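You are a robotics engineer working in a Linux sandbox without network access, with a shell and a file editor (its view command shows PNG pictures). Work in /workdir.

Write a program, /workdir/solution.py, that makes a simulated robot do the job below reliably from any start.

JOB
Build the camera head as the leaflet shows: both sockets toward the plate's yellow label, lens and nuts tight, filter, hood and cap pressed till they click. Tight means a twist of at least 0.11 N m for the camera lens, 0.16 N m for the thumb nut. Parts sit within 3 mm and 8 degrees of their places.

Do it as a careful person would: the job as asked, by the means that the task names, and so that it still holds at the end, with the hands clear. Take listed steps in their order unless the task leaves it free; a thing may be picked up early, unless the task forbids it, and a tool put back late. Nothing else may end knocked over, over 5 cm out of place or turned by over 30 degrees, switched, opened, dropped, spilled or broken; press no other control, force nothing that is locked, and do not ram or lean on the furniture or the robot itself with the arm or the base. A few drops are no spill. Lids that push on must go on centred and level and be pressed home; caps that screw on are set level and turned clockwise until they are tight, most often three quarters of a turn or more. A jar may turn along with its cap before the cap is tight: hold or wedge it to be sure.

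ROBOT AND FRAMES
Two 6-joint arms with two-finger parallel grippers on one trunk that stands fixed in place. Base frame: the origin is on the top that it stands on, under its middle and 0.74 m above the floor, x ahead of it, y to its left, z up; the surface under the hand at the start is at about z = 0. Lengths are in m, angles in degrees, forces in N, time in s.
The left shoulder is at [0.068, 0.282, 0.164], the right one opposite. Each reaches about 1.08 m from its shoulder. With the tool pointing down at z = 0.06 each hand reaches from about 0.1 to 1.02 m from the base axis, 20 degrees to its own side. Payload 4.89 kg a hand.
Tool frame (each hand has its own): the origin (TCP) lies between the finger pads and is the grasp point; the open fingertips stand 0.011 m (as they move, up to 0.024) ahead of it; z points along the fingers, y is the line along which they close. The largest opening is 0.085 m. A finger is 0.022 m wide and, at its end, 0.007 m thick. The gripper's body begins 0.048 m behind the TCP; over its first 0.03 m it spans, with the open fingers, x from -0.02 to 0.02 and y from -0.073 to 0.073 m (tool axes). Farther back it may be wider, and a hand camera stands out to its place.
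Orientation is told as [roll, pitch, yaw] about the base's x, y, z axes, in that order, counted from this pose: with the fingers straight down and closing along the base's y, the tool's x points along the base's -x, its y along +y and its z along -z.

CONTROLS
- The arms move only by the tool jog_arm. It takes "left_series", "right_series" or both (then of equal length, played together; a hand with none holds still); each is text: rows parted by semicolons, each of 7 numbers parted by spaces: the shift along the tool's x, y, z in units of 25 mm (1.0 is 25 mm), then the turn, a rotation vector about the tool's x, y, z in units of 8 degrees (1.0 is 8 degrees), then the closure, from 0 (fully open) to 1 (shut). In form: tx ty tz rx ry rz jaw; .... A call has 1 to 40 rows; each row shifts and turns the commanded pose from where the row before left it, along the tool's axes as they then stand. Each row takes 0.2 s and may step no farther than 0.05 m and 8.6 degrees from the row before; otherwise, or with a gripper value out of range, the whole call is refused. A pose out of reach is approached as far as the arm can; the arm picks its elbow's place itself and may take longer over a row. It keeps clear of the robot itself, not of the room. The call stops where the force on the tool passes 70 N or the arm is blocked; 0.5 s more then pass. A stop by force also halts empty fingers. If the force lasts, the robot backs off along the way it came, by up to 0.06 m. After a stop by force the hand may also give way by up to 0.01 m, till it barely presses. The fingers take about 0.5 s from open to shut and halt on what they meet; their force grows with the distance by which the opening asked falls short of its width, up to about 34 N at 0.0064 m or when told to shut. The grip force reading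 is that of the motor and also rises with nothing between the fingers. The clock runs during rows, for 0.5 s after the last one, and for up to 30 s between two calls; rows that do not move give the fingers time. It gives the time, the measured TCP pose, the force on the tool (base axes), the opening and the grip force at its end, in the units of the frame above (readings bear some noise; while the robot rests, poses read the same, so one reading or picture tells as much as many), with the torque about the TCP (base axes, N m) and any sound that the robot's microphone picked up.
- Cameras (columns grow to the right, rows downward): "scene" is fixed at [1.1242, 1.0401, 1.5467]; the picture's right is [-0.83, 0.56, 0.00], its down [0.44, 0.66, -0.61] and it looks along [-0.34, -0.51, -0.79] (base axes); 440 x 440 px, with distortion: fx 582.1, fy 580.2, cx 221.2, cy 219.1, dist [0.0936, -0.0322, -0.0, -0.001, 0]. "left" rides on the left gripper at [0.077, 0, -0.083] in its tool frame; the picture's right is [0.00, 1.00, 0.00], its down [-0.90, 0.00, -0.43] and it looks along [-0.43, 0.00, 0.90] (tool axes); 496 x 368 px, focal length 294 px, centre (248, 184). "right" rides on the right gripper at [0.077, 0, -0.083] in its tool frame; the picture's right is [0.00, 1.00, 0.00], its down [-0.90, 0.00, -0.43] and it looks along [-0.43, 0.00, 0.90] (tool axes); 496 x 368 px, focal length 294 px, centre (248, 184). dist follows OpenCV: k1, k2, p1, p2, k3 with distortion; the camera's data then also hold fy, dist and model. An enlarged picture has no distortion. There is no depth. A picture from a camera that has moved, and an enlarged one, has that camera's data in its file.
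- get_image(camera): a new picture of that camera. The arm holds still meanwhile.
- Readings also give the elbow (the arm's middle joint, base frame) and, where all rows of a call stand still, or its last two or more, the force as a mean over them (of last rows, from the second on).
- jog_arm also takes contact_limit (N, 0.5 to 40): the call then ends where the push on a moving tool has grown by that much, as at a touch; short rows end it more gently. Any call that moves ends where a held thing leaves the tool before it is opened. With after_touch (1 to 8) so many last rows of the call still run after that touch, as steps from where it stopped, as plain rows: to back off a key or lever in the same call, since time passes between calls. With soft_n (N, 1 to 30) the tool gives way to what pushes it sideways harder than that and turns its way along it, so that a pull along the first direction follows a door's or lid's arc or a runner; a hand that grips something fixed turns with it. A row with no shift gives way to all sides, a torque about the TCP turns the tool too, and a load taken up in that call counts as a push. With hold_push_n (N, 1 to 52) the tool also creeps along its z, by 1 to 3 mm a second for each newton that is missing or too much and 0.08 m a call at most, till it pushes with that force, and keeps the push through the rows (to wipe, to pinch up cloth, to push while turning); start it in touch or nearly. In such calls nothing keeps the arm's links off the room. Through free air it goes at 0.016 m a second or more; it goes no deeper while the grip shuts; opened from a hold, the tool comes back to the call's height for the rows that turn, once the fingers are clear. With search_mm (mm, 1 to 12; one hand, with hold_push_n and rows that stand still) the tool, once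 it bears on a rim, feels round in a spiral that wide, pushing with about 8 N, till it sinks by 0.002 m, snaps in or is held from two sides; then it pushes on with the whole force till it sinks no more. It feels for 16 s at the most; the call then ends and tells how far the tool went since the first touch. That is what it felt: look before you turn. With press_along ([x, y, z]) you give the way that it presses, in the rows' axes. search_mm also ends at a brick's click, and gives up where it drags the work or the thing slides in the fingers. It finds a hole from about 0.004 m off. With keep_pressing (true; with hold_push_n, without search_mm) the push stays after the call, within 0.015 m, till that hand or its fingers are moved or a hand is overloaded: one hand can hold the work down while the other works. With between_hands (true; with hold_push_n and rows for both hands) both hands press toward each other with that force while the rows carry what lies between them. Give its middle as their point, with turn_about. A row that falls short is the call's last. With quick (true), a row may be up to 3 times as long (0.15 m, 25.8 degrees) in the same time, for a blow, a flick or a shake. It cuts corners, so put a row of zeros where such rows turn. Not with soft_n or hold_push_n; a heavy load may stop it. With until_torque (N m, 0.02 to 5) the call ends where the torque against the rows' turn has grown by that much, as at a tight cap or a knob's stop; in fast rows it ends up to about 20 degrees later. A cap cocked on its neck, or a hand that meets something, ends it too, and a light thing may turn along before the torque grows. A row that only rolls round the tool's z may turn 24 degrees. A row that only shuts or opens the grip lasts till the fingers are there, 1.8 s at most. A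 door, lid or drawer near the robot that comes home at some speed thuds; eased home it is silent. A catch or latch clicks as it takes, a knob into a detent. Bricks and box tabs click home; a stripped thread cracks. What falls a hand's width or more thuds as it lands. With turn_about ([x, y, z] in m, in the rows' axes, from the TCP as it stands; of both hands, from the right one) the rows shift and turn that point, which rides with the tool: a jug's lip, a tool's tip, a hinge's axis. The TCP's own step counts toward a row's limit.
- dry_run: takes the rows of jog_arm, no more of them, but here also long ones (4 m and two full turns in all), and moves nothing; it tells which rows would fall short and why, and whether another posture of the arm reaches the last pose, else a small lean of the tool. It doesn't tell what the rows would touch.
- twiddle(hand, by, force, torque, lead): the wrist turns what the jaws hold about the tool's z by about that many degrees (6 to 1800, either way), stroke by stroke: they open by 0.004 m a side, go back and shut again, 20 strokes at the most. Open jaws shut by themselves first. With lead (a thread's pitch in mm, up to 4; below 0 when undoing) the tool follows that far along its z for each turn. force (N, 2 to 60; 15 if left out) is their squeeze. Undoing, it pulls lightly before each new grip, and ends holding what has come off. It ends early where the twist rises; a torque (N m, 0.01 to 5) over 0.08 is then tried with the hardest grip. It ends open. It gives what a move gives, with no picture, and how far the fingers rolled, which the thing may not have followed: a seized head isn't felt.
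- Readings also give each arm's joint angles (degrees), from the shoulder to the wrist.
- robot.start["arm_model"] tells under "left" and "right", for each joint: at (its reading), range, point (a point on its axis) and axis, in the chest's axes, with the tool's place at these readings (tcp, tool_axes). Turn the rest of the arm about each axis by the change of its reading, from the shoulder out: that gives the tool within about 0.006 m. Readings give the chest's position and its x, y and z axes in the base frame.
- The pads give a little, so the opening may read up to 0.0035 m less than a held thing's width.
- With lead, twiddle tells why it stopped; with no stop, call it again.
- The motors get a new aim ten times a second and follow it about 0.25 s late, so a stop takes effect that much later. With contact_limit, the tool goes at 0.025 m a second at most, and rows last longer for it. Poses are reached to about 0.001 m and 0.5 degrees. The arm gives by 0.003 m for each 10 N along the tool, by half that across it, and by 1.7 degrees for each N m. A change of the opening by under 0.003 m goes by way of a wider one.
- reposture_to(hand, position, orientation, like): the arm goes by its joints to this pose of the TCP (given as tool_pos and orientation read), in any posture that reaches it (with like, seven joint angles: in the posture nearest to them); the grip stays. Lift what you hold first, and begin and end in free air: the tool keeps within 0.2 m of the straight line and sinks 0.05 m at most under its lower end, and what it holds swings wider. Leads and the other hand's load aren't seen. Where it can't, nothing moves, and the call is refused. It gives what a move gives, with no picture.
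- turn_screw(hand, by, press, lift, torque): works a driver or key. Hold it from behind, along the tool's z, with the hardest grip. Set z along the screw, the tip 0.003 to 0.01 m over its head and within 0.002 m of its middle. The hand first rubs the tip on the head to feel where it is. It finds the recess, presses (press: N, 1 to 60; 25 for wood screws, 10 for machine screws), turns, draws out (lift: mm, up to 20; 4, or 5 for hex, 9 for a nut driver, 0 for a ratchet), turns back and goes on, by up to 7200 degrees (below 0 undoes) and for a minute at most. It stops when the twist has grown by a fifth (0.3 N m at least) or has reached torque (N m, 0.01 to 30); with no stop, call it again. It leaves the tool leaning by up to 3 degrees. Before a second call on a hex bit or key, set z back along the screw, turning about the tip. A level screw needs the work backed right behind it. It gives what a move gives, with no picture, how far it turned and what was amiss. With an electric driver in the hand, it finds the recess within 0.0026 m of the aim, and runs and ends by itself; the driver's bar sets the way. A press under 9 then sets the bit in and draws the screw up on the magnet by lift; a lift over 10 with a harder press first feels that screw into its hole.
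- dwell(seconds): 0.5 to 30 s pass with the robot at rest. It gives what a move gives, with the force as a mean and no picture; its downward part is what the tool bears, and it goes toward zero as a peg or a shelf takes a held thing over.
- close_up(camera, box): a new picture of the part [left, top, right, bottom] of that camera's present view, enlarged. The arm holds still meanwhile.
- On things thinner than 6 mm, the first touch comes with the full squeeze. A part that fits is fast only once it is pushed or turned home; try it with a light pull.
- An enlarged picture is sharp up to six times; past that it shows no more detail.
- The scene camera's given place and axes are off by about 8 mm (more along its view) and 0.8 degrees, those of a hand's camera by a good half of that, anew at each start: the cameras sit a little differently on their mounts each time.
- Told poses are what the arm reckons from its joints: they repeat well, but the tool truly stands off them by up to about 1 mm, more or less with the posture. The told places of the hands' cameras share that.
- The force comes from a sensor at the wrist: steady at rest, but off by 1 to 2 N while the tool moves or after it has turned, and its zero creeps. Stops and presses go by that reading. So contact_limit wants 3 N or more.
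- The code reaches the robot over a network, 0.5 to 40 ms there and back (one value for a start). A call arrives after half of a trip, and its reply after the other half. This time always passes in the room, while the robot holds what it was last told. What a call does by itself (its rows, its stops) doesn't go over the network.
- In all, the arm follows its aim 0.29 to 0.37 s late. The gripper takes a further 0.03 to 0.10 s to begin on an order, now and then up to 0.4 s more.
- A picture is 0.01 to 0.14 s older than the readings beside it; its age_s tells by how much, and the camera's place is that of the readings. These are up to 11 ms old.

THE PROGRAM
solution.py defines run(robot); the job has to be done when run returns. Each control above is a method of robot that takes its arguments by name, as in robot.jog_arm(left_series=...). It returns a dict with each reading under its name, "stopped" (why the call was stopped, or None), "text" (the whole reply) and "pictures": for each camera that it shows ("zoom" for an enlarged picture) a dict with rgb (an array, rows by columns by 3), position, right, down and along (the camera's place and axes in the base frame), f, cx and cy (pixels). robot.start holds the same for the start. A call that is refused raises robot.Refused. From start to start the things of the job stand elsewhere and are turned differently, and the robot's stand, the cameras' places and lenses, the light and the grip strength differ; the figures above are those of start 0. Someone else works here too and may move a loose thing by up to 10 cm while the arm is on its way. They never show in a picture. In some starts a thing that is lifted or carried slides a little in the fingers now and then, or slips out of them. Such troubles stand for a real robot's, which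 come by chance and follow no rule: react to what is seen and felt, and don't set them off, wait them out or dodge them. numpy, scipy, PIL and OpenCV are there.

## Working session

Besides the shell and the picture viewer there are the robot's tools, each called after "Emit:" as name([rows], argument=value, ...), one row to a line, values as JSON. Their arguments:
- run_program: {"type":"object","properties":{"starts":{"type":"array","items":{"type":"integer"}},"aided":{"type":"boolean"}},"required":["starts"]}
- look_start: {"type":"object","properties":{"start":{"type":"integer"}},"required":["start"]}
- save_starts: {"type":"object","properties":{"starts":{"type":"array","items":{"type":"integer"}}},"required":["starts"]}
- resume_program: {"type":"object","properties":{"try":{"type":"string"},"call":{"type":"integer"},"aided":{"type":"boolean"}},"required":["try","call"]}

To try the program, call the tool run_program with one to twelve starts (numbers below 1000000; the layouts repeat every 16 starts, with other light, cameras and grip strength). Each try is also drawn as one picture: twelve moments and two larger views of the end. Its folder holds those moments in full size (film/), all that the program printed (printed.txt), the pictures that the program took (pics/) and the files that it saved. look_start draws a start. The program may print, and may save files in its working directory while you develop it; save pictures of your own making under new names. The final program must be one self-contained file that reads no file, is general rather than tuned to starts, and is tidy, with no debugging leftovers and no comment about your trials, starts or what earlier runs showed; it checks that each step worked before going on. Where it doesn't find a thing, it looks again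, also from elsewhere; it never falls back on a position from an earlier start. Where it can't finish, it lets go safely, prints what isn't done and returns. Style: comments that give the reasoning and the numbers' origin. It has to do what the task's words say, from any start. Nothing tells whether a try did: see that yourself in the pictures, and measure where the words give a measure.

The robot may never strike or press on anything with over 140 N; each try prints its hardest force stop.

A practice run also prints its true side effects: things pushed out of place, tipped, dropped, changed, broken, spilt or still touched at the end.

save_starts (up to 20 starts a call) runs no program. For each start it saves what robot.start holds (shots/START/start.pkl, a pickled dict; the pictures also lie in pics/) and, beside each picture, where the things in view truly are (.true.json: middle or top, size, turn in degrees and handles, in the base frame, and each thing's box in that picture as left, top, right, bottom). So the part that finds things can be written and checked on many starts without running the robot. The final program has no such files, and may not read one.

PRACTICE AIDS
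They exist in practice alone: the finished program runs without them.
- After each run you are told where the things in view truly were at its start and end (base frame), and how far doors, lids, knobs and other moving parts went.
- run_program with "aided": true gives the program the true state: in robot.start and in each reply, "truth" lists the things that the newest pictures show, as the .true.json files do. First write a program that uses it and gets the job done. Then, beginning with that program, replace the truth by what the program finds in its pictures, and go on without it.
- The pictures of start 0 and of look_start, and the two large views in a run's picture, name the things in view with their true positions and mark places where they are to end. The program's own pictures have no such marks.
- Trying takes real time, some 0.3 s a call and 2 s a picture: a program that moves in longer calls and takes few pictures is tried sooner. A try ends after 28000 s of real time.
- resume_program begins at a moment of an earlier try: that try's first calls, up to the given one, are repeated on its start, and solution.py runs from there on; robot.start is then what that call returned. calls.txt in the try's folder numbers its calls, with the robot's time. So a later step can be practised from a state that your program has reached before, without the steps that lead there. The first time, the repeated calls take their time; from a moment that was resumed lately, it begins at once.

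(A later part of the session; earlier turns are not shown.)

```bash
cd /workdir && wc -l src/*.py && cat dev/build.sh && cat src/e2_leaflet.py && cat dev/ed.py && cat dev/leaves.py
```

```text
   64 src/a2_solids.py
  324 src/a_vision.py
  176 src/b2_locate.py
  164 src/b_parts.py
  191 src/c_hand.py
   49 src/d_cal.py
   43 src/e2_leaflet.py
  150 src/e_grip.py
  691 src/f_job.py
 1852 total
#!/bin/bash
cd /workdir; cat src/a_vision.py src/a2_solids.py src/b_parts.py src/b2_locate.py src/c_hand.py src/d_cal.py src/e_grip.py src/e2_leaflet.py src/f_job.py dev/dbg.py "$@" > solution.py; python3 -c "exec(open('/workdir/solution.py').read())"; date


# ---------------------------------------------------------------- the leaflet
# An A3 sheet that leans back by 30 degrees on a loose stand between the shoulders. Its frame has its
# origin in the middle of the sheet's foot and x toward the mat; sizes in mm.

HALF_SHEET, SHEET_BACK, SHEET_TOP = 210.0, 150.0, 257.0
SHEET_FACE = np.array([0.866, 0, 0.5])
SHEET = np.vstack([line((0, -HALF_SHEET, 1), (0, HALF_SHEET, 1), BRIGHT, 24, SHEET_FACE),
                   line((0, HALF_SHEET, 1), (-SHEET_BACK / 2, HALF_SHEET, SHEET_TOP / 2), BRIGHT, 12, SHEET_FACE),
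                   line((-SHEET_BACK / 2, -HALF_SHEET, SHEET_TOP / 2), (0, -HALF_SHEET, 1), BRIGHT, 12, SHEET_FACE)])


def sight_leaflet(view):
    """The leaflet's pose, sought over all the room behind the parts, and the share of its outline that shows."""
    turns = [spin(yaw) for yaw in span(-24, 24, 3)]
    poses = [Pose(place, R) for place in grid(span(0.2, 0.42, 0.01), span(-0.2, 0.35, 0.012), [0]) for R in turns]
    guess = poses[scan(view, lambda eye: SHEET, poses, 6).argmax()]
    return fit_pose([view], lambda eye: SHEET, guess, (10, 10, 0.1, 0.01, 0.01, 3), (12, 6, 4))


def leaflet_distance(leaflet, points):
    """How far (mm) points are in front of the sheet, beside it or over it."""
    points = leaflet.inv()(points) / MM
    return np.max([points @ SHEET_FACE, np.abs(points[:, 1]) - HALF_SHEET, points[:, 2] - SHEET_TOP], axis=0)


def nudge(leaflet, hand, pose):
    """How far (mm) the upper arm would shift the leaflet's middle with the tool at this pose; below 0 if clear.

    The arm's root swings forward as it turns outward, and the stand then pivots about its far end.
    """
    root, way = hand.upper_arm(pose)
    along = span(0, 300, 10)
    radius = np.where(along < 70, 60, 47)
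    x, y, z = leaflet.inv()(root + np.outer(along * MM, way)).T / MM
    # Its near corner runs on a circle; the housing at the arm's root reaches 35 mm farther inward than a ball.
    outside = np.hypot(x, np.abs(y) + HALF_SHEET) - np.hypot(SHEET_BACK, 2 * HALF_SHEET) - np.where(along < 70, 35, 5)
    beside = np.hypot(np.maximum(0, outside), np.maximum(0, z - SHEET_TOP))
    push = np.where(beside < radius, x + SHEET_BACK + np.sqrt(np.maximum(0, radius ** 2 - beside ** 2)), -100)
    shift = (push * HALF_SHEET / (HALF_SHEET + np.minimum(np.abs(y), HALF_SHEET))).max()
    # A flat upper arm bears down on the top edge; the stand then jams instead of sliding.
    return shift * (4 if shift > 0 and way[2] < np.sin(np.radians(48)) and way[0] > 0 else 1)
def sub(f,a,b,n=1):
    s=open('src/'+f).read(); assert s.count(a)>=1,(f,a); open('src/'+f,'w').write(s.replace(a,b) if n==0 else s.replace(a,b,n))
def cut(f,a,b,new):
    s=open('src/'+f).read(); i=s.index(a); j=s.index(b,i); open('src/'+f,'w').write(s[:i]+new+s[j:])
exec(open('dev/t21.py').read().split("if __name__")[0])
def mkleaf(x0,y0,x1,y1): return upright(np.array([x0+x1,y0+y1,0])/2*MM,-np.degrees(np.arctan2(x1-x0,y1-y0)))
LEAF={13:mkleaf(335,-134,272,281),14:mkleaf(318,-163,266,254),6:mkleaf(300,-104,262,314),0:upright([.268,.01,0],3.3)}
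for run,(a,c,y0,y1) in pickle.load(open('dev/leaf.pkl','rb')).items():
    y0=y1-.42/np.hypot(1,a)
    LEAF.setdefault(int(run.split('start')[1])%16,mkleaf((a*y0+c)/MM,y0/MM,(a*y1+c)/MM,y1/MM))
```

```bash
cd /workdir && cat src/c_hand.py && cat src/e_grip.py
```

```text
# ---------------------------------------------------------------- the hands

FINGERS_DOWN = np.diag([-1.0, 1.0, -1.0])
_LEAN = np.radians(25.5)                  # the hand camera's told place and axes in the tool frame
HAND_CAMERA = Pose([0.077, 0, -0.083], [[0, -np.cos(_LEAN), -np.sin(_LEAN)], [1, 0, 0],
                                        [0, -np.sin(_LEAN), np.cos(_LEAN)]])
# From the arm model: the last two axes cross behind the TCP. That point and the upper arm lie to the
# inner side of the arm's plane.
WRIST, ASIDE, WRIST_LINK, UPPER_ARM, FOREARM = np.array([0, 0, -0.242]), 0.135, 0.1, 0.425, 0.392
HOUSING = 0.07                            # how far the wrist joints' housings reach from their middles
WRIST_END = 172.0                         # degrees either way; the joint itself ends at 175
SHUT = 1.0


def tool(p, yaw=0.0):
    """A tool pose with the fingers straight down."""
    return Pose(p, spin(yaw) @ FINGERS_DOWN)


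def tool_lean(pose):
    """The shortest turn (a rotation vector) from fingers straight down to the pose's direction."""
    axis = np.cross(pose.R[:, 2], UP)
    return axis / (np.linalg.norm(axis) + 1e-12) * np.radians(180 - pose.tilt)


def tool_yaw(pose):
    return Pose(R=turn(-tool_lean(pose)) @ pose.R @ FINGERS_DOWN).yaw


def closure(opening):
    """The jaw value for an opening in mm."""
    return float(np.clip(1 - opening / 85, 0, 1))


def tip_ahead(opening):
    """How far (mm) the fingertips stand ahead of the TCP: each finger swings on a 57 mm link."""
    return np.sqrt(57.15 ** 2 - (opening / 2 - 5.4) ** 2) - 32.6


class Setback(Exception):
    """A step went wrong in a way that another try may mend."""


class Hand:
    def __init__(self, robot, side, readings):
        self.robot, self.side, self.readings = robot, side, readings
        self.sign = 1 if side == "left" else -1
        self.shoulder = np.add(readings["chest position"], readings["arm_model"][side]["point"][0])
        self.jaw = closure(self.opening)
        self.mount = Pose()
        self.offsets = []
        self.gains = np.ones(3)
        self.heard = ""
        self.overview = None        # a wide view of its half of the mat
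        self.focal, self.size = 294.0, np.array([496, 368])
        self.aim = self.reading     # the commanded pose: rows start from it, not from the noisy reading

    def read(self, name):
        return np.array(self.readings[f"{self.side}_{name}"], float)

    def call(self, control, **arguments):
        try:
            reply = getattr(self.robot, control)(**arguments)
        except self.robot.Refused as refusal:
            raise Setback(f"{control} was refused: {refusal}") from refusal
        self.readings.update(reply)
        self.heard += "".join(line for line in reply["text"].splitlines() if line.startswith("heard"))
        return reply

    @property
    def reading(self):
        R = Rotation.from_euler("xyz", self.read("orientation"), degrees=True).as_matrix()
        return Pose(self.read("tool_pos"), R @ FINGERS_DOWN)

    @property
    def offset(self):
        """The pictures place the tool up to 1 mm off the readings; all planning is done in their frame."""
        return np.median(self.offsets[-9:], 0) if self.offsets else np.zeros(3)

    @property
    def pose(self):
        return self.reading.shifted(self.offset)

    @property
    def opening(self):
        return float(self.read("opening")) / MM

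    def azimuth(self, pose):
        """The heading of the arm's plane at a tool pose."""
        dx, dy, _ = pose(WRIST) - self.shoulder
        return np.degrees(np.arctan2(dy, dx) + self.sign * np.arcsin(min(1, ASIDE / np.hypot(dx, dy))))

    def link(self, pose):
        """The direction of the link between the first two wrist joints; it shrinks toward a singular pose."""
        return np.cross(pose.R[:, 2], heading(self.azimuth(pose) + 90))

    def wrist(self, pose):
        """The last joint's angle at a pose, counter-clockwise from above."""
        x, y, _ = self.link(pose) @ pose.R
        return np.degrees(np.arctan2(-y, -x))

    def housings(self, pose):
        """The middles of the wrist joints' housings, from the tool to the forearm's end."""
        link = self.link(pose)
        bend = pose(WRIST) - WRIST_LINK * link / np.linalg.norm(link)
        return np.array([pose(WRIST), bend, bend + self.sign * ASIDE * heading(self.azimuth(pose) + 90)])

    def upper_arm(self, pose):
        """The upper arm's root and its direction."""
        azimuth, across = self.azimuth(pose), self.housings(pose)[2] - self.shoulder
        length = np.linalg.norm(across)
        rise = (np.arctan2(across[2], across @ heading(azimuth))
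                + np.arccos(min(1, (UPPER_ARM ** 2 + length ** 2 - FOREARM ** 2) / (2 * UPPER_ARM * length))))
        return (self.shoulder - self.sign * ASIDE * heading(azimuth + 90),
                np.cos(rise) * heading(azimuth) + np.sin(rise) * UP)

    def reaches(self, pose, wrist=WRIST_END - 5):
        """Whether the arm gets there clear of its limits, of singular poses and of the table."""
        housings = self.housings(pose)
        return (abs(self.wrist(pose)) < wrist and np.linalg.norm(self.link(pose)) > 0.45
                and 0.22 < np.linalg.norm(housings[2] - self.shoulder) < 0.79 and housings[:, 2].min() > HOUSING + 0.01)

    def rows(self, start, goal, step, jaw):
        """Rows along the straight line, turning the way that the wrist's range allows.

        Lean and yaw change each on its own, so that the wrist does not swing out on the way.
        """
        roll = tool_yaw(goal) - tool_yaw(start)
        needed = self.wrist(goal) + self.azimuth(goal) - self.wrist(start) - self.azimuth(start)
        roll += 360 * round((needed - roll) / 360)
        lean, level = tool_lean(start), tool(start.p, tool_yaw(start))
        tip = tool_lean(goal) - lean
        # The two turns' axes may be 30 degrees from square, which adds to a row's turn.
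        degrees = np.hypot(roll, np.degrees(np.linalg.norm(tip))) + 0.25 * min(abs(roll), np.degrees(np.linalg.norm(tip)))
        n = int(max(np.linalg.norm(goal.p - start.p) / step, degrees / 8)) + 1
        poses = [Pose(start.p + (goal.p - start.p) * t, turn(lean + tip * t) @ spin(roll * t) @ level.R)
                 for t in np.linspace(0, 1, n + 1)]
        steps = [a.inv() @ b for a, b in zip(poses, poses[1:])]
        return [[*(d.p / 0.025), *(Rotation.from_matrix(d.R).as_rotvec(degrees=True) / 8), jaw] for d in steps]

    def jog(self, rows, **options):
        """Plays rows; returns why they were stopped, or None."""
        for first in range(0, len(rows), 40):
            some = rows[first:first + 40]
            text = ";".join(" ".join(f"{v:.5f}" for v in row) for row in some)
            stopped = self.call("jog_arm", **{f"{self.side}_series": text}, **options)["stopped"]
            start, self.jaw = self.aim, some[-1][6]
            for row in some:
                self.aim = self.aim @ Pose(np.multiply(row[:3], 0.025), turn(np.radians(row[3:6]) * 8))
            if stopped and "contact_limit" in options:      # the aim stays on its line, as far as the tool got
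                way = self.aim.p - start.p
                self.aim = self.aim.shifted(way * ((self.reading.p - self.aim.p) @ way) / (way @ way))
            elif stopped:
                self.aim = self.reading
            if stopped:
                return stopped

    def mend_aim(self):
        """In free air the tool scatters by 0.2 mm round its aim, so each reading mends a part of the estimate."""
        miss = np.r_[self.reading.p - self.aim.p, Rotation.from_matrix(self.reading.R @ self.aim.R.T).as_rotvec()]
        self.aim = self.aim.nudged(miss * (0.3 if np.linalg.norm(miss[:3]) < 2 * MM else 1))

    def move(self, *goals, step=0.04, jaw=None, **options):
        """Goes through the goals in straight lines; the fingers go to `jaw` once the first goal is passed."""
        path, jaws = [self.aim.shifted(self.offset), *goals], [self.jaw] + [self.jaw if jaw is None else jaw] * len(goals)
        return self.jog([row for a, b, jaw in zip(path, goals, jaws) for row in self.rows(a, b, step, jaw)], **options)

    def still(self, n=1, jaw=None, **options):
        return self.jog([[0] * 6 + [self.jaw if jaw is None else jaw]] * n, **options)

    def look(self, at=None, size=None):
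        """A picture from this hand; with `at`, enlarged to show about `size` (mm) round that point."""
        if at is None:
            picture = self.call("get_image", camera=self.side)["pictures"][self.side]
            self.focal, self.size = picture["f"], np.array(picture["rgb"].shape[1::-1])
        else:
            d = (self.pose @ HAND_CAMERA @ self.mount).inv()(at)
            half = self.size / 2 / np.clip(self.size[1] * np.linalg.norm(d) / (self.focal * size * MM), 1.05, 6)
            middle = np.clip(self.size / 2 + self.focal * d[:2] / d[2], half, self.size - half)
            box = [int(round(v)) for v in (*(middle - half), *(middle + half))]
            picture = self.call("close_up", camera=self.side, box=box)["pictures"]["zoom"]
        gains = mat_balance(picture["rgb"])
        self.gains = self.gains if gains is None else gains
        view = View(picture, self.gains, self.mount)
        self.offsets.append((view.told @ HAND_CAMERA.inv()).p - self.read("tool_pos"))
        return view

    def look_at(self, part, pose, margin=22):
        return self.look(pose(UP * 0.6 * part.height * MM), 2 * part.radius + part.height / 2 + margin)


# ---------------------------------------------------------------- gripping

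GAP = 8.0                 # mm more than a part's width: several times the error of sight and arm


def grips(part):
    """The tool poses, in the part's frame, that can hold it."""
    height = (part.tips + tip_ahead(part.width)) * MM * UP
    if part.by_wall:      # between the lugs, but not on the socket
        return [tool(WALL * heading(a) + height, a + side)
                for a in ((120, 240) if part is RING else (0, 120, 240)) for side in (90, -90)]
    return [tool(height, yaw) for yaw in range(0, 360, 90 if part.marks else 10)]


@cache
def hull(opening):
    """Points that fill the gripper and the room between its fingers, in the tool frame."""
    tip, half = tip_ahead(opening), opening / 2
    # As the other hand's camera shows them: extent along x, half width, extent along z, and the points' spacing.
    boxes = ((-11, 11, half + 7, tip - 6, tip, 5),                        # pads
             (-11, 11, half + 13.5, tip - 40, tip - 6, 7),                # fingers
             (-15, 15, half + 35, tip - 55, tip - 41, 8),                 # knuckles
             (-18, 18, 50 + 0.6 * half, tip - 70, tip - 55, 9),
             (-20, 20, 63 + 0.3 * half, tip - 102, tip - 70, 11),         # links
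             (-38, 38, 38, -200, -100, 20),                               # body
             (-55, 99, 17, -125, -80, 15))                                # camera and plug
    return MM * np.vstack([grid(fill(x0, x1, step), fill(-y, y, step), fill(z0, z1, step))
                           for x0, x1, y, z0, z1, step in boxes])


def crowding(gap):
    """A cost that grows as gaps fall under 12 mm."""
    return (np.maximum(0, 12 - gap) ** 2).sum() / 12


def grips_askew(part, pose):
    """Grips across a part that lies at `pose`, from all sides: (tool's axes in its frame, swing, TCPs, overlaps).

    The swing is the angle (degrees) about the pads from the upright grip. The overlap is the length
    (mm) of the line of contact that lies 2.5 mm inside the pads.
    """
    main, tip = part.solids[0], tip_ahead(part.width)
    if part.by_wall:      # a leaning grip takes the wall with the pads' lower corners
        for grip in grips(part):
            for aside, swing in grid((-20, 0, 20), (0, 20, -20, 35, -35, 50, -50)):
                R, wall = spin(aside) @ grip.R @ turn([0, np.radians(swing), 0]), spin(aside) @ grip(tip * MM * UP)
                yield R, swing, (wall - R @ [-11 * np.sign(swing), 0, tip] * MM)[None], np.array([8 if swing else 12])
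        return
    level = np.degrees(np.arctan2(pose.R[2, 1], pose.R[2, 0]))      # at this yaw the fingers close level
    # A point on the part's axis, and where it lies between the pads.
    heights, depths, across = grid(np.linspace(main.z0, main.z1, 7), (1, 1.7, 2.5, 3.5, 5, 7, 9, 12, 16), (-7, 0, 7)).T
    contact = np.arange(main.z0 + 0.5, main.z1)[:, None] * UP
    for yaw, swing in grid(span(0, 270, 90) if part.marks else level + span(0, 345, 15), span(-180, 175, 5)):
        R = tool(MIDDLE, yaw).R @ turn([0, np.radians(swing), 0])
        _, sideways, down = (pose.R @ R)[2]
        if down < -0.4 and abs(sideways) < 0.55:
            places = np.outer(heights, UP) - np.outer(tip - depths, R[:, 2]) - np.outer(across, R[:, 0])
            x, _, z = np.moveaxis((contact - places[:, None]) @ R, 2, 0)
            yield R, swing, places * MM, ((np.abs(x) < 9) & (z < tip - 2.5) & (z > tip - 30)).sum(1)


def regrips(part, pose):
    """Ways to take a part that lies askew and set it down nearer to upright: [(merit, grip, rest)], best first.

    `grip` is the tool's pose in the part's frame, `rest` the part's pose on the mat. The table lets the
    tool lean by some 110 degrees in all, so a part that is upside down goes onto its side first.
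    """
    points, fingers, ways = cloud(part, 3)[0], hull(part.width + GAP), []
    for R, swing, places, overlaps in grips_askew(part, pose):
        taking = pose.R @ R
        over_table = (pose(places)[:, 2] + (fingers @ taking[2]).min()) / MM
        for quarters in (0,) if part.by_wall else (0, 1, -1, 2):
            lean = wrap(swing + 90 * quarters)
            if abs(lean) > 80:
                continue
            setting = FINGERS_DOWN @ turn([0, np.radians(lean), 0])
            rest = Pose(-UP * (points @ (setting @ R.T)[2]).min(), setting @ R.T)
            if part is CAMERA and rest(part.middle)[2] > 0.03:      # it would stand on its socket
                continue
            over_mat = (rest(places)[:, 2] + (fingers @ setting[2]).min()) / MM
            # Progress counts most, then a full grip and room under the fingers, then a small lean.
            merit = (-100 * (quarters % 2 if part.reversible else abs(quarters)) + np.minimum(overlaps, 12)
                     + 2 * np.minimum(over_table, 3) + 2 * np.minimum(over_mat, 3)
                     - ((180 - Pose(R=taking).tilt) ** 2 + lean ** 2) / 900
                     - np.linalg.norm(places - part.middle, axis=1) / MM / 30)
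            merit[(overlaps < 4) | (np.minimum(over_table, over_mat) < 1.2)] = -np.inf
            # Along the whole part: the best grip and the one that stays highest over what lies round it.
            for group in np.array_split(np.arange(len(places)), min(7, len(places))):
                group = group[merit[group] > -np.inf]
                if len(group):
                    chosen = {group[merit[group].argmax()], group[over_table[group].argmax()]}
                    ways += [(merit[i], Pose(places[i], R), rest) for i in chosen]
    return sorted(ways, key=lambda way: -way[0])


def in_the_way(part, grip):
    """Whether some of the part would meet the palm, or a finger before the pads close."""
    x, y, z = grip.inv()(cloud(part, 3)[0]).T / MM
    fingers = (np.abs(x) < 14) & (np.abs(y) > part.width / 2 + 1) & (z < tip_ahead(part.width) + 3)
    return not part.by_wall and (fingers | (np.abs(x) < 25) & (z < -42)).any()


def shoves(part, pose):
    """Ways to push a part along the table with the shut fingertips: (direction, the tool's pose behind it)."""
    points, middle = pose(cloud(part, 3)[0]), pose(part.middle)
    height = max(3 * MM, min(middle[2] - 4 * MM, points[:, 2].min() + 0.016))       # low, lest it tip over
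    for bearing, yaw, lean in grid(span(0, 345, 15), (0, 90, 180, 270), (0, 25)):
        ahead, left = heading(bearing), heading(bearing + 90)
        R = turn(-left * np.radians(lean)) @ tool(MIDDLE, bearing + yaw).R
        fingers = hull(0) @ R.T
        fingers = fingers[fingers[:, 2] < fingers[:, 2].min() + points[:, 2].max() - height + 3 * MM]
        lane = points[np.abs((points - middle) @ left) < (fingers @ left).max() + 2 * MM]
        back = ((lane - middle) @ ahead).min() - (fingers @ ahead).max() - 2 * MM
        yield ahead, Pose(middle * [1, 1, 0] + back * ahead + (height - fingers[:, 2].min()) * UP, R)


def slid(part, held, x):
    """A held part's pose in the tool frame after a shift x[:3] and a turn x[3:] about the pads."""
    if part.by_wall:      # a curved wall that slides along the pads turns the ring about its own axis
        held, x = held @ upright(MIDDLE, np.degrees(x[0] / WALL)), np.r_[0, x[1:]]
    pads = Pose([0, 0, 0.018])
    return pads @ Pose().nudged(x) @ pads.inv() @ held


def measure_hold(hand, part, held):
    """Looks how a part lies in the fingers now: its pose in the tool frame, or None if it does not show.

    One view tells little along its own line, so a slide is believed only if it fits clearly better.
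    """
    view = hand.look_at(part, hand.pose @ held, 24)
    frame = view.told @ HAND_CAMERA.inv()

    def fit(start, spread):
        spread = np.r_[np.multiply(spread[:3], MM), np.radians(spread[3:])]
        x, share = fit_edges([view], part.outline, lambda x, _: (frame @ slid(part, held, start + x), view.camera),
                             spread, (1.2, 0.7, 0.4))
        return share, start + x

    same = fit(np.zeros(6), (0.3, 0.3, 0.3, 0.2, 0.3, 0.2))
    # The pads leave it free to shift in their plane and to swing about their normal.
    swings = span(-12, 12, 1.5 if part.by_wall or part is TUBE else 4)
    starts = [np.array([x * MM, 0, z * MM, 0, np.radians(swing), 0])
              for x, swing, z in grid(span(-9, 9, 1.5), swings, span(-7.5, 12, 1.5))]
    scores = scan(view, part.outline, [frame @ slid(part, held, start) for start in starts], 0.7)
    moved = max((fit(starts[i], (3, 0.4, 3, 0.5, 4, 0.3)) for i in np.argsort(-scores)[:5]), key=lambda f: f[0])
    share, x = moved if moved[0] > same[0] + 0.12 else same
    log("hold", part.name, "same", same[0], same[1] / [MM, MM, MM, .01745, .01745, .01745], "moved", moved[0], moved[1] / [MM, MM, MM, .01745, .01745, .01745])
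    return slid(part, held, x) if share > 0.3 else None
```

```bash
cd /workdir && sed -n 1,360p src/f_job.py
```

```text
# ---------------------------------------------------------------- the bench

SURE = 0.6                # quality of a sighting: true parts reach 0.7 or more, look-alikes about 0.5
TOUCH = 5.0               # N: clear of the sensor's 2 N, and half of what pushes a part through the fingers
TRAVEL = 0.2              # m: at this height the empty fingers pass 30 mm over the finished head
BETWEEN = 0.1             # m: the y that parts the two hands' halves of the mat
TABLE_END = 0.7           # m: the x of the table's far edge
NUDGE = 30.0              # mm that an arm may shift the leaflet to reach a part beside it; the job allows 50


@dataclass(eq=False)
class Thing:
    part: Part
    pose: Pose = None         # where it stands upright; None while that is unknown
    seen: np.ndarray = None   # where it was when it got lost
    fitted: bool = False

    def lose(self, where):
        self.pose, self.seen = None, where


class Bench:
    """What is known of the table, and how the hands get about on it, look round and carry things."""

    def __init__(self, robot):
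        readings = dict(robot.start)
        self.left, self.right = Hand(robot, "left", readings), Hand(robot, "right", readings)
        self.plate = Thing(PLATE)
        self.things = [Thing(part) for part, _ in STEPS]
        self.leaflet = self.leaflet_home = None          # its pose now, and before the arms came near it
        self.rack = []                                   # as posts
        self.surveyor = None                             # the hand that measured the plate last
        self.load = self.held = self.carrier = None      # the thing in a hand, its pose there, that hand
        self.failed = []                                 # tool poses at which a grip came to nothing

    # ------------------------------------------------------------ getting about

    def known(self, but=None):
        return [t for t in (self.plate, *self.things) if t.pose is not None and t not in (but, self.load)]

    def posts(self, but=None):
        """All that stands on the table, as upright cylinders (x, y, radius, bottom, top; mm)."""
        posts = [(x, y, solid.radius, z + solid.z0, z + solid.z1) for thing in self.known(but)
                 for solid in thing.part.solids if solid.z1 > solid.z0
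                 for x, y, z in [thing.pose(np.r_[solid.at, 0] * MM) / MM]]
        return np.array(posts + self.rack)

    def distances(self, points, posts):
        """How far (mm) each point is from each post and, in the last column, from the leaflet."""
        x, y, z = points.T[..., None] / MM
        beside = np.hypot(x - posts[:, 0], y - posts[:, 1]) - posts[:, 2]
        return np.column_stack([np.maximum(beside, np.maximum(z - posts[:, 4], posts[:, 3] - z)),
                                leaflet_distance(self.leaflet, points)])

    def gaps(self, hand, pose, opening, posts):
        """The gap (mm) between a hand at a pose and each obstacle."""
        return np.minimum(self.distances(pose(hull(opening)), posts).min(0),
                          self.distances(hand.housings(pose), posts).min(0) - HOUSING / MM)

    def spares_leaflet(self, hand, pose):
        return nudge(self.leaflet_home, hand, pose) < NUDGE

    def bother(self, hand, pose):
        """A cost, like crowding(), for any touch of the upper arm on the leaflet; steep past what is allowed."""
        return max(0, 3 + nudge(self.leaflet, hand, pose)) / 4 + 100 * (not self.spares_leaflet(hand, pose))

    def viewing(self, hand, pose, point):
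        """A viewing pose, leaned about the point that it looks at as far as keeps the arm off the leaflet."""
        best = np.inf, None
        for degrees, bearing in grid(span(0, 40, 5), span(0, 315, 45)):
            if degrees < best[0]:
                leaned = Pose(point, turn(heading(bearing) * np.radians(degrees))) @ Pose(-point) @ pose
                if hand.reaches(leaned):
                    best = min(best, (degrees + 8 * self.bother(hand, leaned), leaned), key=lambda option: option[0])
        return best[1]

    def other(self, hand):
        return self.right if hand is self.left else self.left

    def nearer(self, place):
        return self.left if place[1] > BETWEEN else self.right

    def travel(self, hand, goal, jaw=None):
        """Up, across and down; a load passes 20 mm over the studs and the hood."""
        level, here = TRAVEL, hand.pose
        if hand is self.carrier:
            points = self.held(cloud(self.load.part, 3)[0])
            level = (max(131, self.load.part.entry) + 20) * MM - min((points @ pose.R[2]).min() for pose in (here, goal))
            level = max(level, 0.17)
        path = [pose.shifted(UP * max(0, level - pose.p[2])) for pose in (here, goal)]
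        stopped = hand.move(*path, goal, step=0.03, jaw=jaw)
        self.check_load()
        if stopped:
            raise Setback(f"the {hand.side} arm was stopped: {stopped}")
        hand.mend_aim()

    def park(self, hand):
        """High over the leaflet's end: out of the other arm's way, turned inward, with the plate in view."""
        rest = tool([0.3, 0.25 * hand.sign, 0.6], -35 if hand is self.left else 55)
        if np.linalg.norm(hand.pose.p - rest.p) > 0.01:
            self.travel(hand, rest, jaw=0)

    def use(self, hand):
        self.park(self.other(hand))
        return hand

    def overlooks(self, first):
        """Takes the hands in turn to one place after another, and yields each with a wide view from there."""
        for x, aside, z in ((0.49, 0.33, 0.5), (0.6, 0.12, 0.42), (0.42, 0.2, 0.42), (0.42, 0.48, 0.42)):
            for hand in (first, self.other(first)):
                y = BETWEEN + aside * hand.sign
                self.travel(self.use(hand), self.viewing(hand, vantage(x, y, z), np.array([x, y, 0])), jaw=0)
                yield hand, hand.look()

    # ------------------------------------------------------------ the first look round

    def prepare(self):
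        self.leaflet_home = self.view_leaflet()
        self.find_plate()
        for hand in (self.right, self.left):
            for _ in range(3):
                self.travel(self.use(hand), tool(self.plate.pose.p + [0, 0.07 * hand.sign, TRAVEL]), jaw=0)
                plate = calibrate(hand, self.plate.pose)
                if plate is not None:
                    break
                self.find_plate()
            else:
                raise Setback(f"the {hand.side} camera's pictures do not agree on the plate")
            self.plate.pose = plate
        self.leaflet_home = self.view_leaflet()      # once more, now that the camera's true place is known
        for hand, view in self.overlooks(self.right):      # a fingertip may hide a part in the first views
            hand.overview = hand.overview or view
            self.spot_parts(hand, view)
            if self.left.overview and all(thing.pose for thing in self.things):
                break
        tubes = sorted((t.pose.p[:2] / MM for t in self.known() if t.part is TUBE), key=lambda place: place[1])
        if tubes:       # their rack is a bar 36 mm wide with a short peg for each
            self.rack = ([(*place, 3.5, 0, 32) for place in tubes]
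                         + [(*(tubes[0] + t * (tubes[-1] - tubes[0])), 20, 0, TUBE.stand) for t in span(-0.1, 1.1, 0.1)])

    def spot_parts(self, hand, view):
        """Seeks the parts that stand upright in a wide view, and proves each in a close one."""
        # The nuts have no colour to tell them by, so they come last, when all else is accounted for.
        for part in sorted({part for part, _ in STEPS}, key=lambda part: (part is NUT, -part.radius, part.name)):
            lost = [t for t in self.things if t.part is part and t.pose is None]
            under = view.camera.p * [1, 1, 0] + part.stand * MM * UP
            around = np.array([(part.radius + 25) * MM * heading(a) for a in range(0, 360, 10)])
            tries = len(lost) + 3
            for score, place in search(view, part.zones, under, (0.25, 0.4), max(1, part.radius / 25) * MM):
                free = all(np.linalg.norm((t.pose.p - place)[:2]) / MM > 0.7 * t.part.radius + part.radius
                           for t in self.known())
                on_mat = view.sample("mat", place * [1, 1, 0] + around).mean() > 0.35
                if lost and tries and score > 0.55 and free and on_mat:
                    tries -= 1
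                    pose, quality = sight(hand.look_at(part, upright(place), 40), part, place, 0.015)
                    log("spot", part.name, score, pose, quality)
                    if quality > SURE:
                        lost.pop(0).pose = pose

    def view_leaflet(self):
        """Measures the leaflet with the camera turned back toward the robot and the upper arm steep."""
        for hand, y in ((self.right, 0), (self.left, 0.15), (self.right, -0.1)):
            self.travel(self.use(hand), tool([0.45, y, 0.42], -165 * hand.sign), jaw=0)
            pose, share = sight_leaflet(hand.look())
            log("leaflet", pose, share)
            if share > 0.6:
                self.leaflet = pose
                return pose
        raise Setback("the leaflet is nowhere to be seen")

    # ------------------------------------------------------------ the plate

    def find_plate(self):
        for hand, view in self.overlooks(self.right):
            for _, place in search(view, PLATE.zones, view.camera.p * [1, 1, 0], (0.25, 0.4), 3 * MM)[:2]:
                pose, quality = sight(hand.look_at(PLATE, upright(place), 40), PLATE, place, 0.015)
                log("find plate", pose, quality)
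                if quality > 0.45:
                    return self.move_plate(pose)
        raise Setback("the plate is nowhere to be seen")

    def move_plate(self, pose):
        pose = upright(pose.p * [1, 1, 0], pose.yaw)
        for thing in self.things:
            if thing.fitted:
                thing.pose = pose @ self.plate.pose.inv() @ thing.pose
        self.plate.pose = pose

    def view_plate(self, hand):
        """Measures the plate from beside the label, where no fitted part hides it."""
        for _ in range(3):
            plate = self.plate.pose
            self.travel(self.use(hand), tool(plate([0.06, 0, TRAVEL + 0.02]), plate.yaw - 90 * hand.sign), jaw=0)
            pose, share = settle(hand.look_at(PLATE, plate, 10), PLATE, plate, 4.5)
            log("plate", pose, share)
            if share > 0.35:      # the finished head leaves half of the outline in sight
                self.surveyor = hand
                return self.move_plate(pose)
            self.find_plate()
        raise Setback("the plate cannot be measured")

    def watch_plate(self, hand):
        """The resting hand checks that nobody has moved the plate while `hand` was on its way."""
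        view = self.other(hand).look_at(PLATE, self.plate.pose, 10)
        pose, share = settle(view, PLATE, self.plate.pose)
        log("watch", pose, share)
        if share < 0.12 or np.linalg.norm(pose.p - self.plate.pose.p) > 5 * MM:
            self.surveyor = None
            raise Setback("the plate is not where it was")

    # ------------------------------------------------------------ lost parts

    def hide_things(self, view, things):
        hide(view, np.vstack([thing.pose(cloud(thing.part, 3)[0]) for thing in things]), 2.4)

    def mask(self, view, things):
        """The view with these things, the leaflet and the hand's own fingers left out."""
        self.hide_things(view, things)
        y, up = grid(fill(-HALF_SHEET, HALF_SHEET, 8), fill(0, 1, 0.03)).T
        for top in (0, SHEET_TOP):      # the stand's floor and the sheet
            hide(view, self.leaflet(np.column_stack([-4 - SHEET_BACK * up, y, top * up]) * MM), 7)
        fingers = hull(85)[(np.abs(hull(85)[:, 1]) > 0.04) & (hull(85)[:, 2] > -0.05)]
        hide(view, (view.told @ HAND_CAMERA.inv())(fingers), 6)
        return view

    def examine(self, part, place):
        """Looks at a place from three sides for a part in any pose: (pose, quality)."""
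        hand, posts = self.use(self.nearer(place)), self.posts()
        inward = (self.plate.pose.p - place) * [1, 1, 0]
        poses = [self.viewing(hand, tool(place - back * heading(yaw) + UP * (TRAVEL - place[2] / 2), yaw), place)
                 for yaw in range(0, 360, 20) for back in (0.07, 0, -0.07)]
        poses = [pose for pose in poses
                 if pose and self.spares_leaflet(hand, pose) and self.gaps(hand, pose, 85, posts).min() > 12]

        def merit(pose):
            """Far from the eyes already chosen, but not where the head may block the view."""
            eye = pose(HAND_CAMERA.p)
            across = max(0, (eye - place) @ inward / (inward @ inward + 1e-6)) * (np.linalg.norm(inward) < 0.13)
            return min(np.linalg.norm(eye - other) for other in eyes) - 0.1 * across

        eyes, chosen, views = [place + 0.27 * UP], [], []
        while poses and len(chosen) < 3:
            chosen.append(max(poses, key=merit))
            eyes = [pose(HAND_CAMERA.p) for pose in chosen]
        # On top of the head the part is seen against the fitted ones, so only its own kind is masked there.
        things = [t for t in self.known() if place[2] < 0.05 or t.part is part or t is self.plate]
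        for pose in sorted(chosen, key=hand.wrist):
            self.travel(hand, pose, jaw=0)
            views.append(self.mask(hand.look(place, part.size + 60), things))
        found = locate(views, part, place) if views else (None, 0)
        log("examine", part.name, place / MM, *found)
        return found

    def find(self, thing):
        """The pose of a lost thing, however it lies."""
        part, seen = thing.part, self.plate.pose.p if thing.seen is None else thing.seen
        best, tried = (None, SURE - 0.1), []
        self.view_leaflet()
        for n, (_, view) in enumerate(self.overlooks(self.nearer(seen))):
            places = suspects(self.mask(view, self.known()), part, seen)
            if n == 1 and self.things[0].fitted:      # it may also have come to rest on the head
                top = max(t.pose.p[2] + t.part.height * MM for t in self.things if t.fitted)
                places += [self.plate.pose(at + top * UP) for at in [MIDDLE] + [0.75 * stud for stud in STUDS]]
            while places:
                place = places.pop(0)
                if all(np.linalg.norm(place - other) > 0.015 for other in tried):
                    tried.append(place)
                    pose, quality = self.examine(part, place)
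                    if quality > SURE + 0.05:
                        return pose
                    if quality > SURE - 0.2:      # it may have lain at the pictures' edge
                        places.insert(0, pose(part.middle))
                    best = max(best, (pose, quality), key=lambda found: found[1])
            if n % 2 and best[0] is not None:
                return best[0]
        raise Setback(f"the {part.name} is nowhere to be seen")

    def takes(self, part, pose):
        """The upright grips on a standing part that the arm can get to."""
        hand = self.nearer(pose.p)
        return [goal for grip in grips(part) if hand.reaches(goal := pose @ grip) and self.spares_leaflet(hand, goal)]

    def stand_up(self, thing):
        """Finds a lost thing and handles it until it stands upright where the fingers can take it."""
        part, pose = thing.part, self.find(thing)
        for _ in range(5):
            hand, posts = self.nearer(pose.p), self.posts()
            stand = min((0, part.stand), key=lambda z: abs(pose.p[2] / MM - z))
            standing = upright(pose.p * [1, 1, 0] + stand * MM * UP, pose.yaw)
            if pose.tilt < 5 and np.linalg.norm(standing.p - pose.p) < 3 * MM and any(
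                    self.gaps(hand, goal, part.width + GAP, posts).min() > 5 for goal in self.takes(part, standing)):
                thing.pose = standing
                return
            thing.lose(pose(part.middle))
            self.regrip(thing, pose)
            pose, quality = self.examine(part, thing.seen)
            if quality < SURE - 0.1:
                pose = self.find(thing)
        raise Setback(f"the {part.name} will not stand upright")

    def way_in(self, hand, goal, opening, posts):
        """The direction from which the fingers can come to a pose, and the cost of that way; or None."""
        failed = any(np.allclose(goal.R, other.R, atol=0.3) and np.allclose(goal.p, other.p, atol=0.01)
                     for other in self.failed)
        if failed or not hand.reaches(goal, 160) or not self.spares_leaflet(hand, goal):
            return None
        near = self.gaps(hand, goal, opening, posts)
        solid = posts * [1, 1, 1, 0, 1]       # what overhangs is in the way from above
        for back in (UP, -goal.R[:, 2]) if near.min() > 1 else ():
            gap = np.minimum(near, self.gaps(hand, goal.shifted(0.05 * (back if back is not UP else MIDDLE)), opening, solid))
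            if gap.min() > 1:
                return back, crowding(gap) + self.bother(hand, goal)

    def regrip(self, thing, pose):
        """Takes a thing that lies askew or is hard to get at, and sets it on the open mat, as near upright as may be."""
        part, posts, plan = thing.part, self.posts(), (-np.inf,)
        opening = part.width + GAP + 2
        hands = [hand for hand in (self.left, self.right) if (pose.p[1] - BETWEEN) * hand.sign > -0.08]
        for merit, grip, rest in regrips(part, pose):
            if merit < plan[0]:
                break
            for hand in hands if not in_the_way(part, grip) else ():
                way = self.way_in(hand, pose @ grip, opening, posts)
                if way and merit - way[1] > plan[0] and (room := self.room(hand, part, rest, grip, pose.p)):
                    plan = merit - way[1], hand, grip, way[0], room
        if len(plan) == 1:
            return self.shove(part, pose, hands)
        _, hand, grip, back, room = plan
        goal = pose @ grip
        log("regrip", part.name, plan[0], hand.side, "lean", 180 - goal.tilt, 180 - room.tilt, "tilt", pose.tilt, (room @ grip.inv()).tilt, "room", room.p / MM, "wrist", hand.wrist(goal), hand.wrist(room))
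        self.failed.append(goal)
        self.travel(self.use(hand), goal.shifted(0.06 * back), jaw=closure(opening))
        if hand.move(goal, step=0.004, contact_limit=TOUCH):      # at the very end this is the table
            hand.move(hand.pose.shifted(MM * back))
        taken = np.linalg.norm(hand.pose.p - goal.p) < 5 * MM
        if taken:
            hand.still(2, jaw=SHUT)
            taken = abs(hand.opening - part.width) < 4
        if taken:
            self.load, self.held, self.carrier = thing, Pose(R=grip.R.T) @ Pose(-grip.p), hand
            caught = hand.move(goal.shifted(0.06 * back), step=0.006, contact_limit=12)
            self.check_load()
            if not caught:
                self.failed.pop()
                return self.put_down(room)
            hand.move(goal, step=0.004, contact_limit=TOUCH)
            self.let_go()
        hand.still(jaw=closure(opening))
        hand.move(goal.shifted(0.06 * back), step=0.02)
        raise Setback(f"the {part.name} could not be taken up")

    def shove(self, part, pose, hands):
        """Pushes a part that the fingers cannot get round by 40 mm toward the open."""
        posts, points, plan = self.posts(), pose(cloud(part, 3)[0]), (-np.inf,)
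        for ahead, start in shoves(part, pose):
            # It may slide along what it touches, but not run into it, nor toward the table's edge.
            way = np.array([self.distances(points + s * MM * ahead, posts).min(0) for s in (0, 8, 20, 40)])
            deeper = np.maximum(0, np.minimum(way[0], 0) - way)
```

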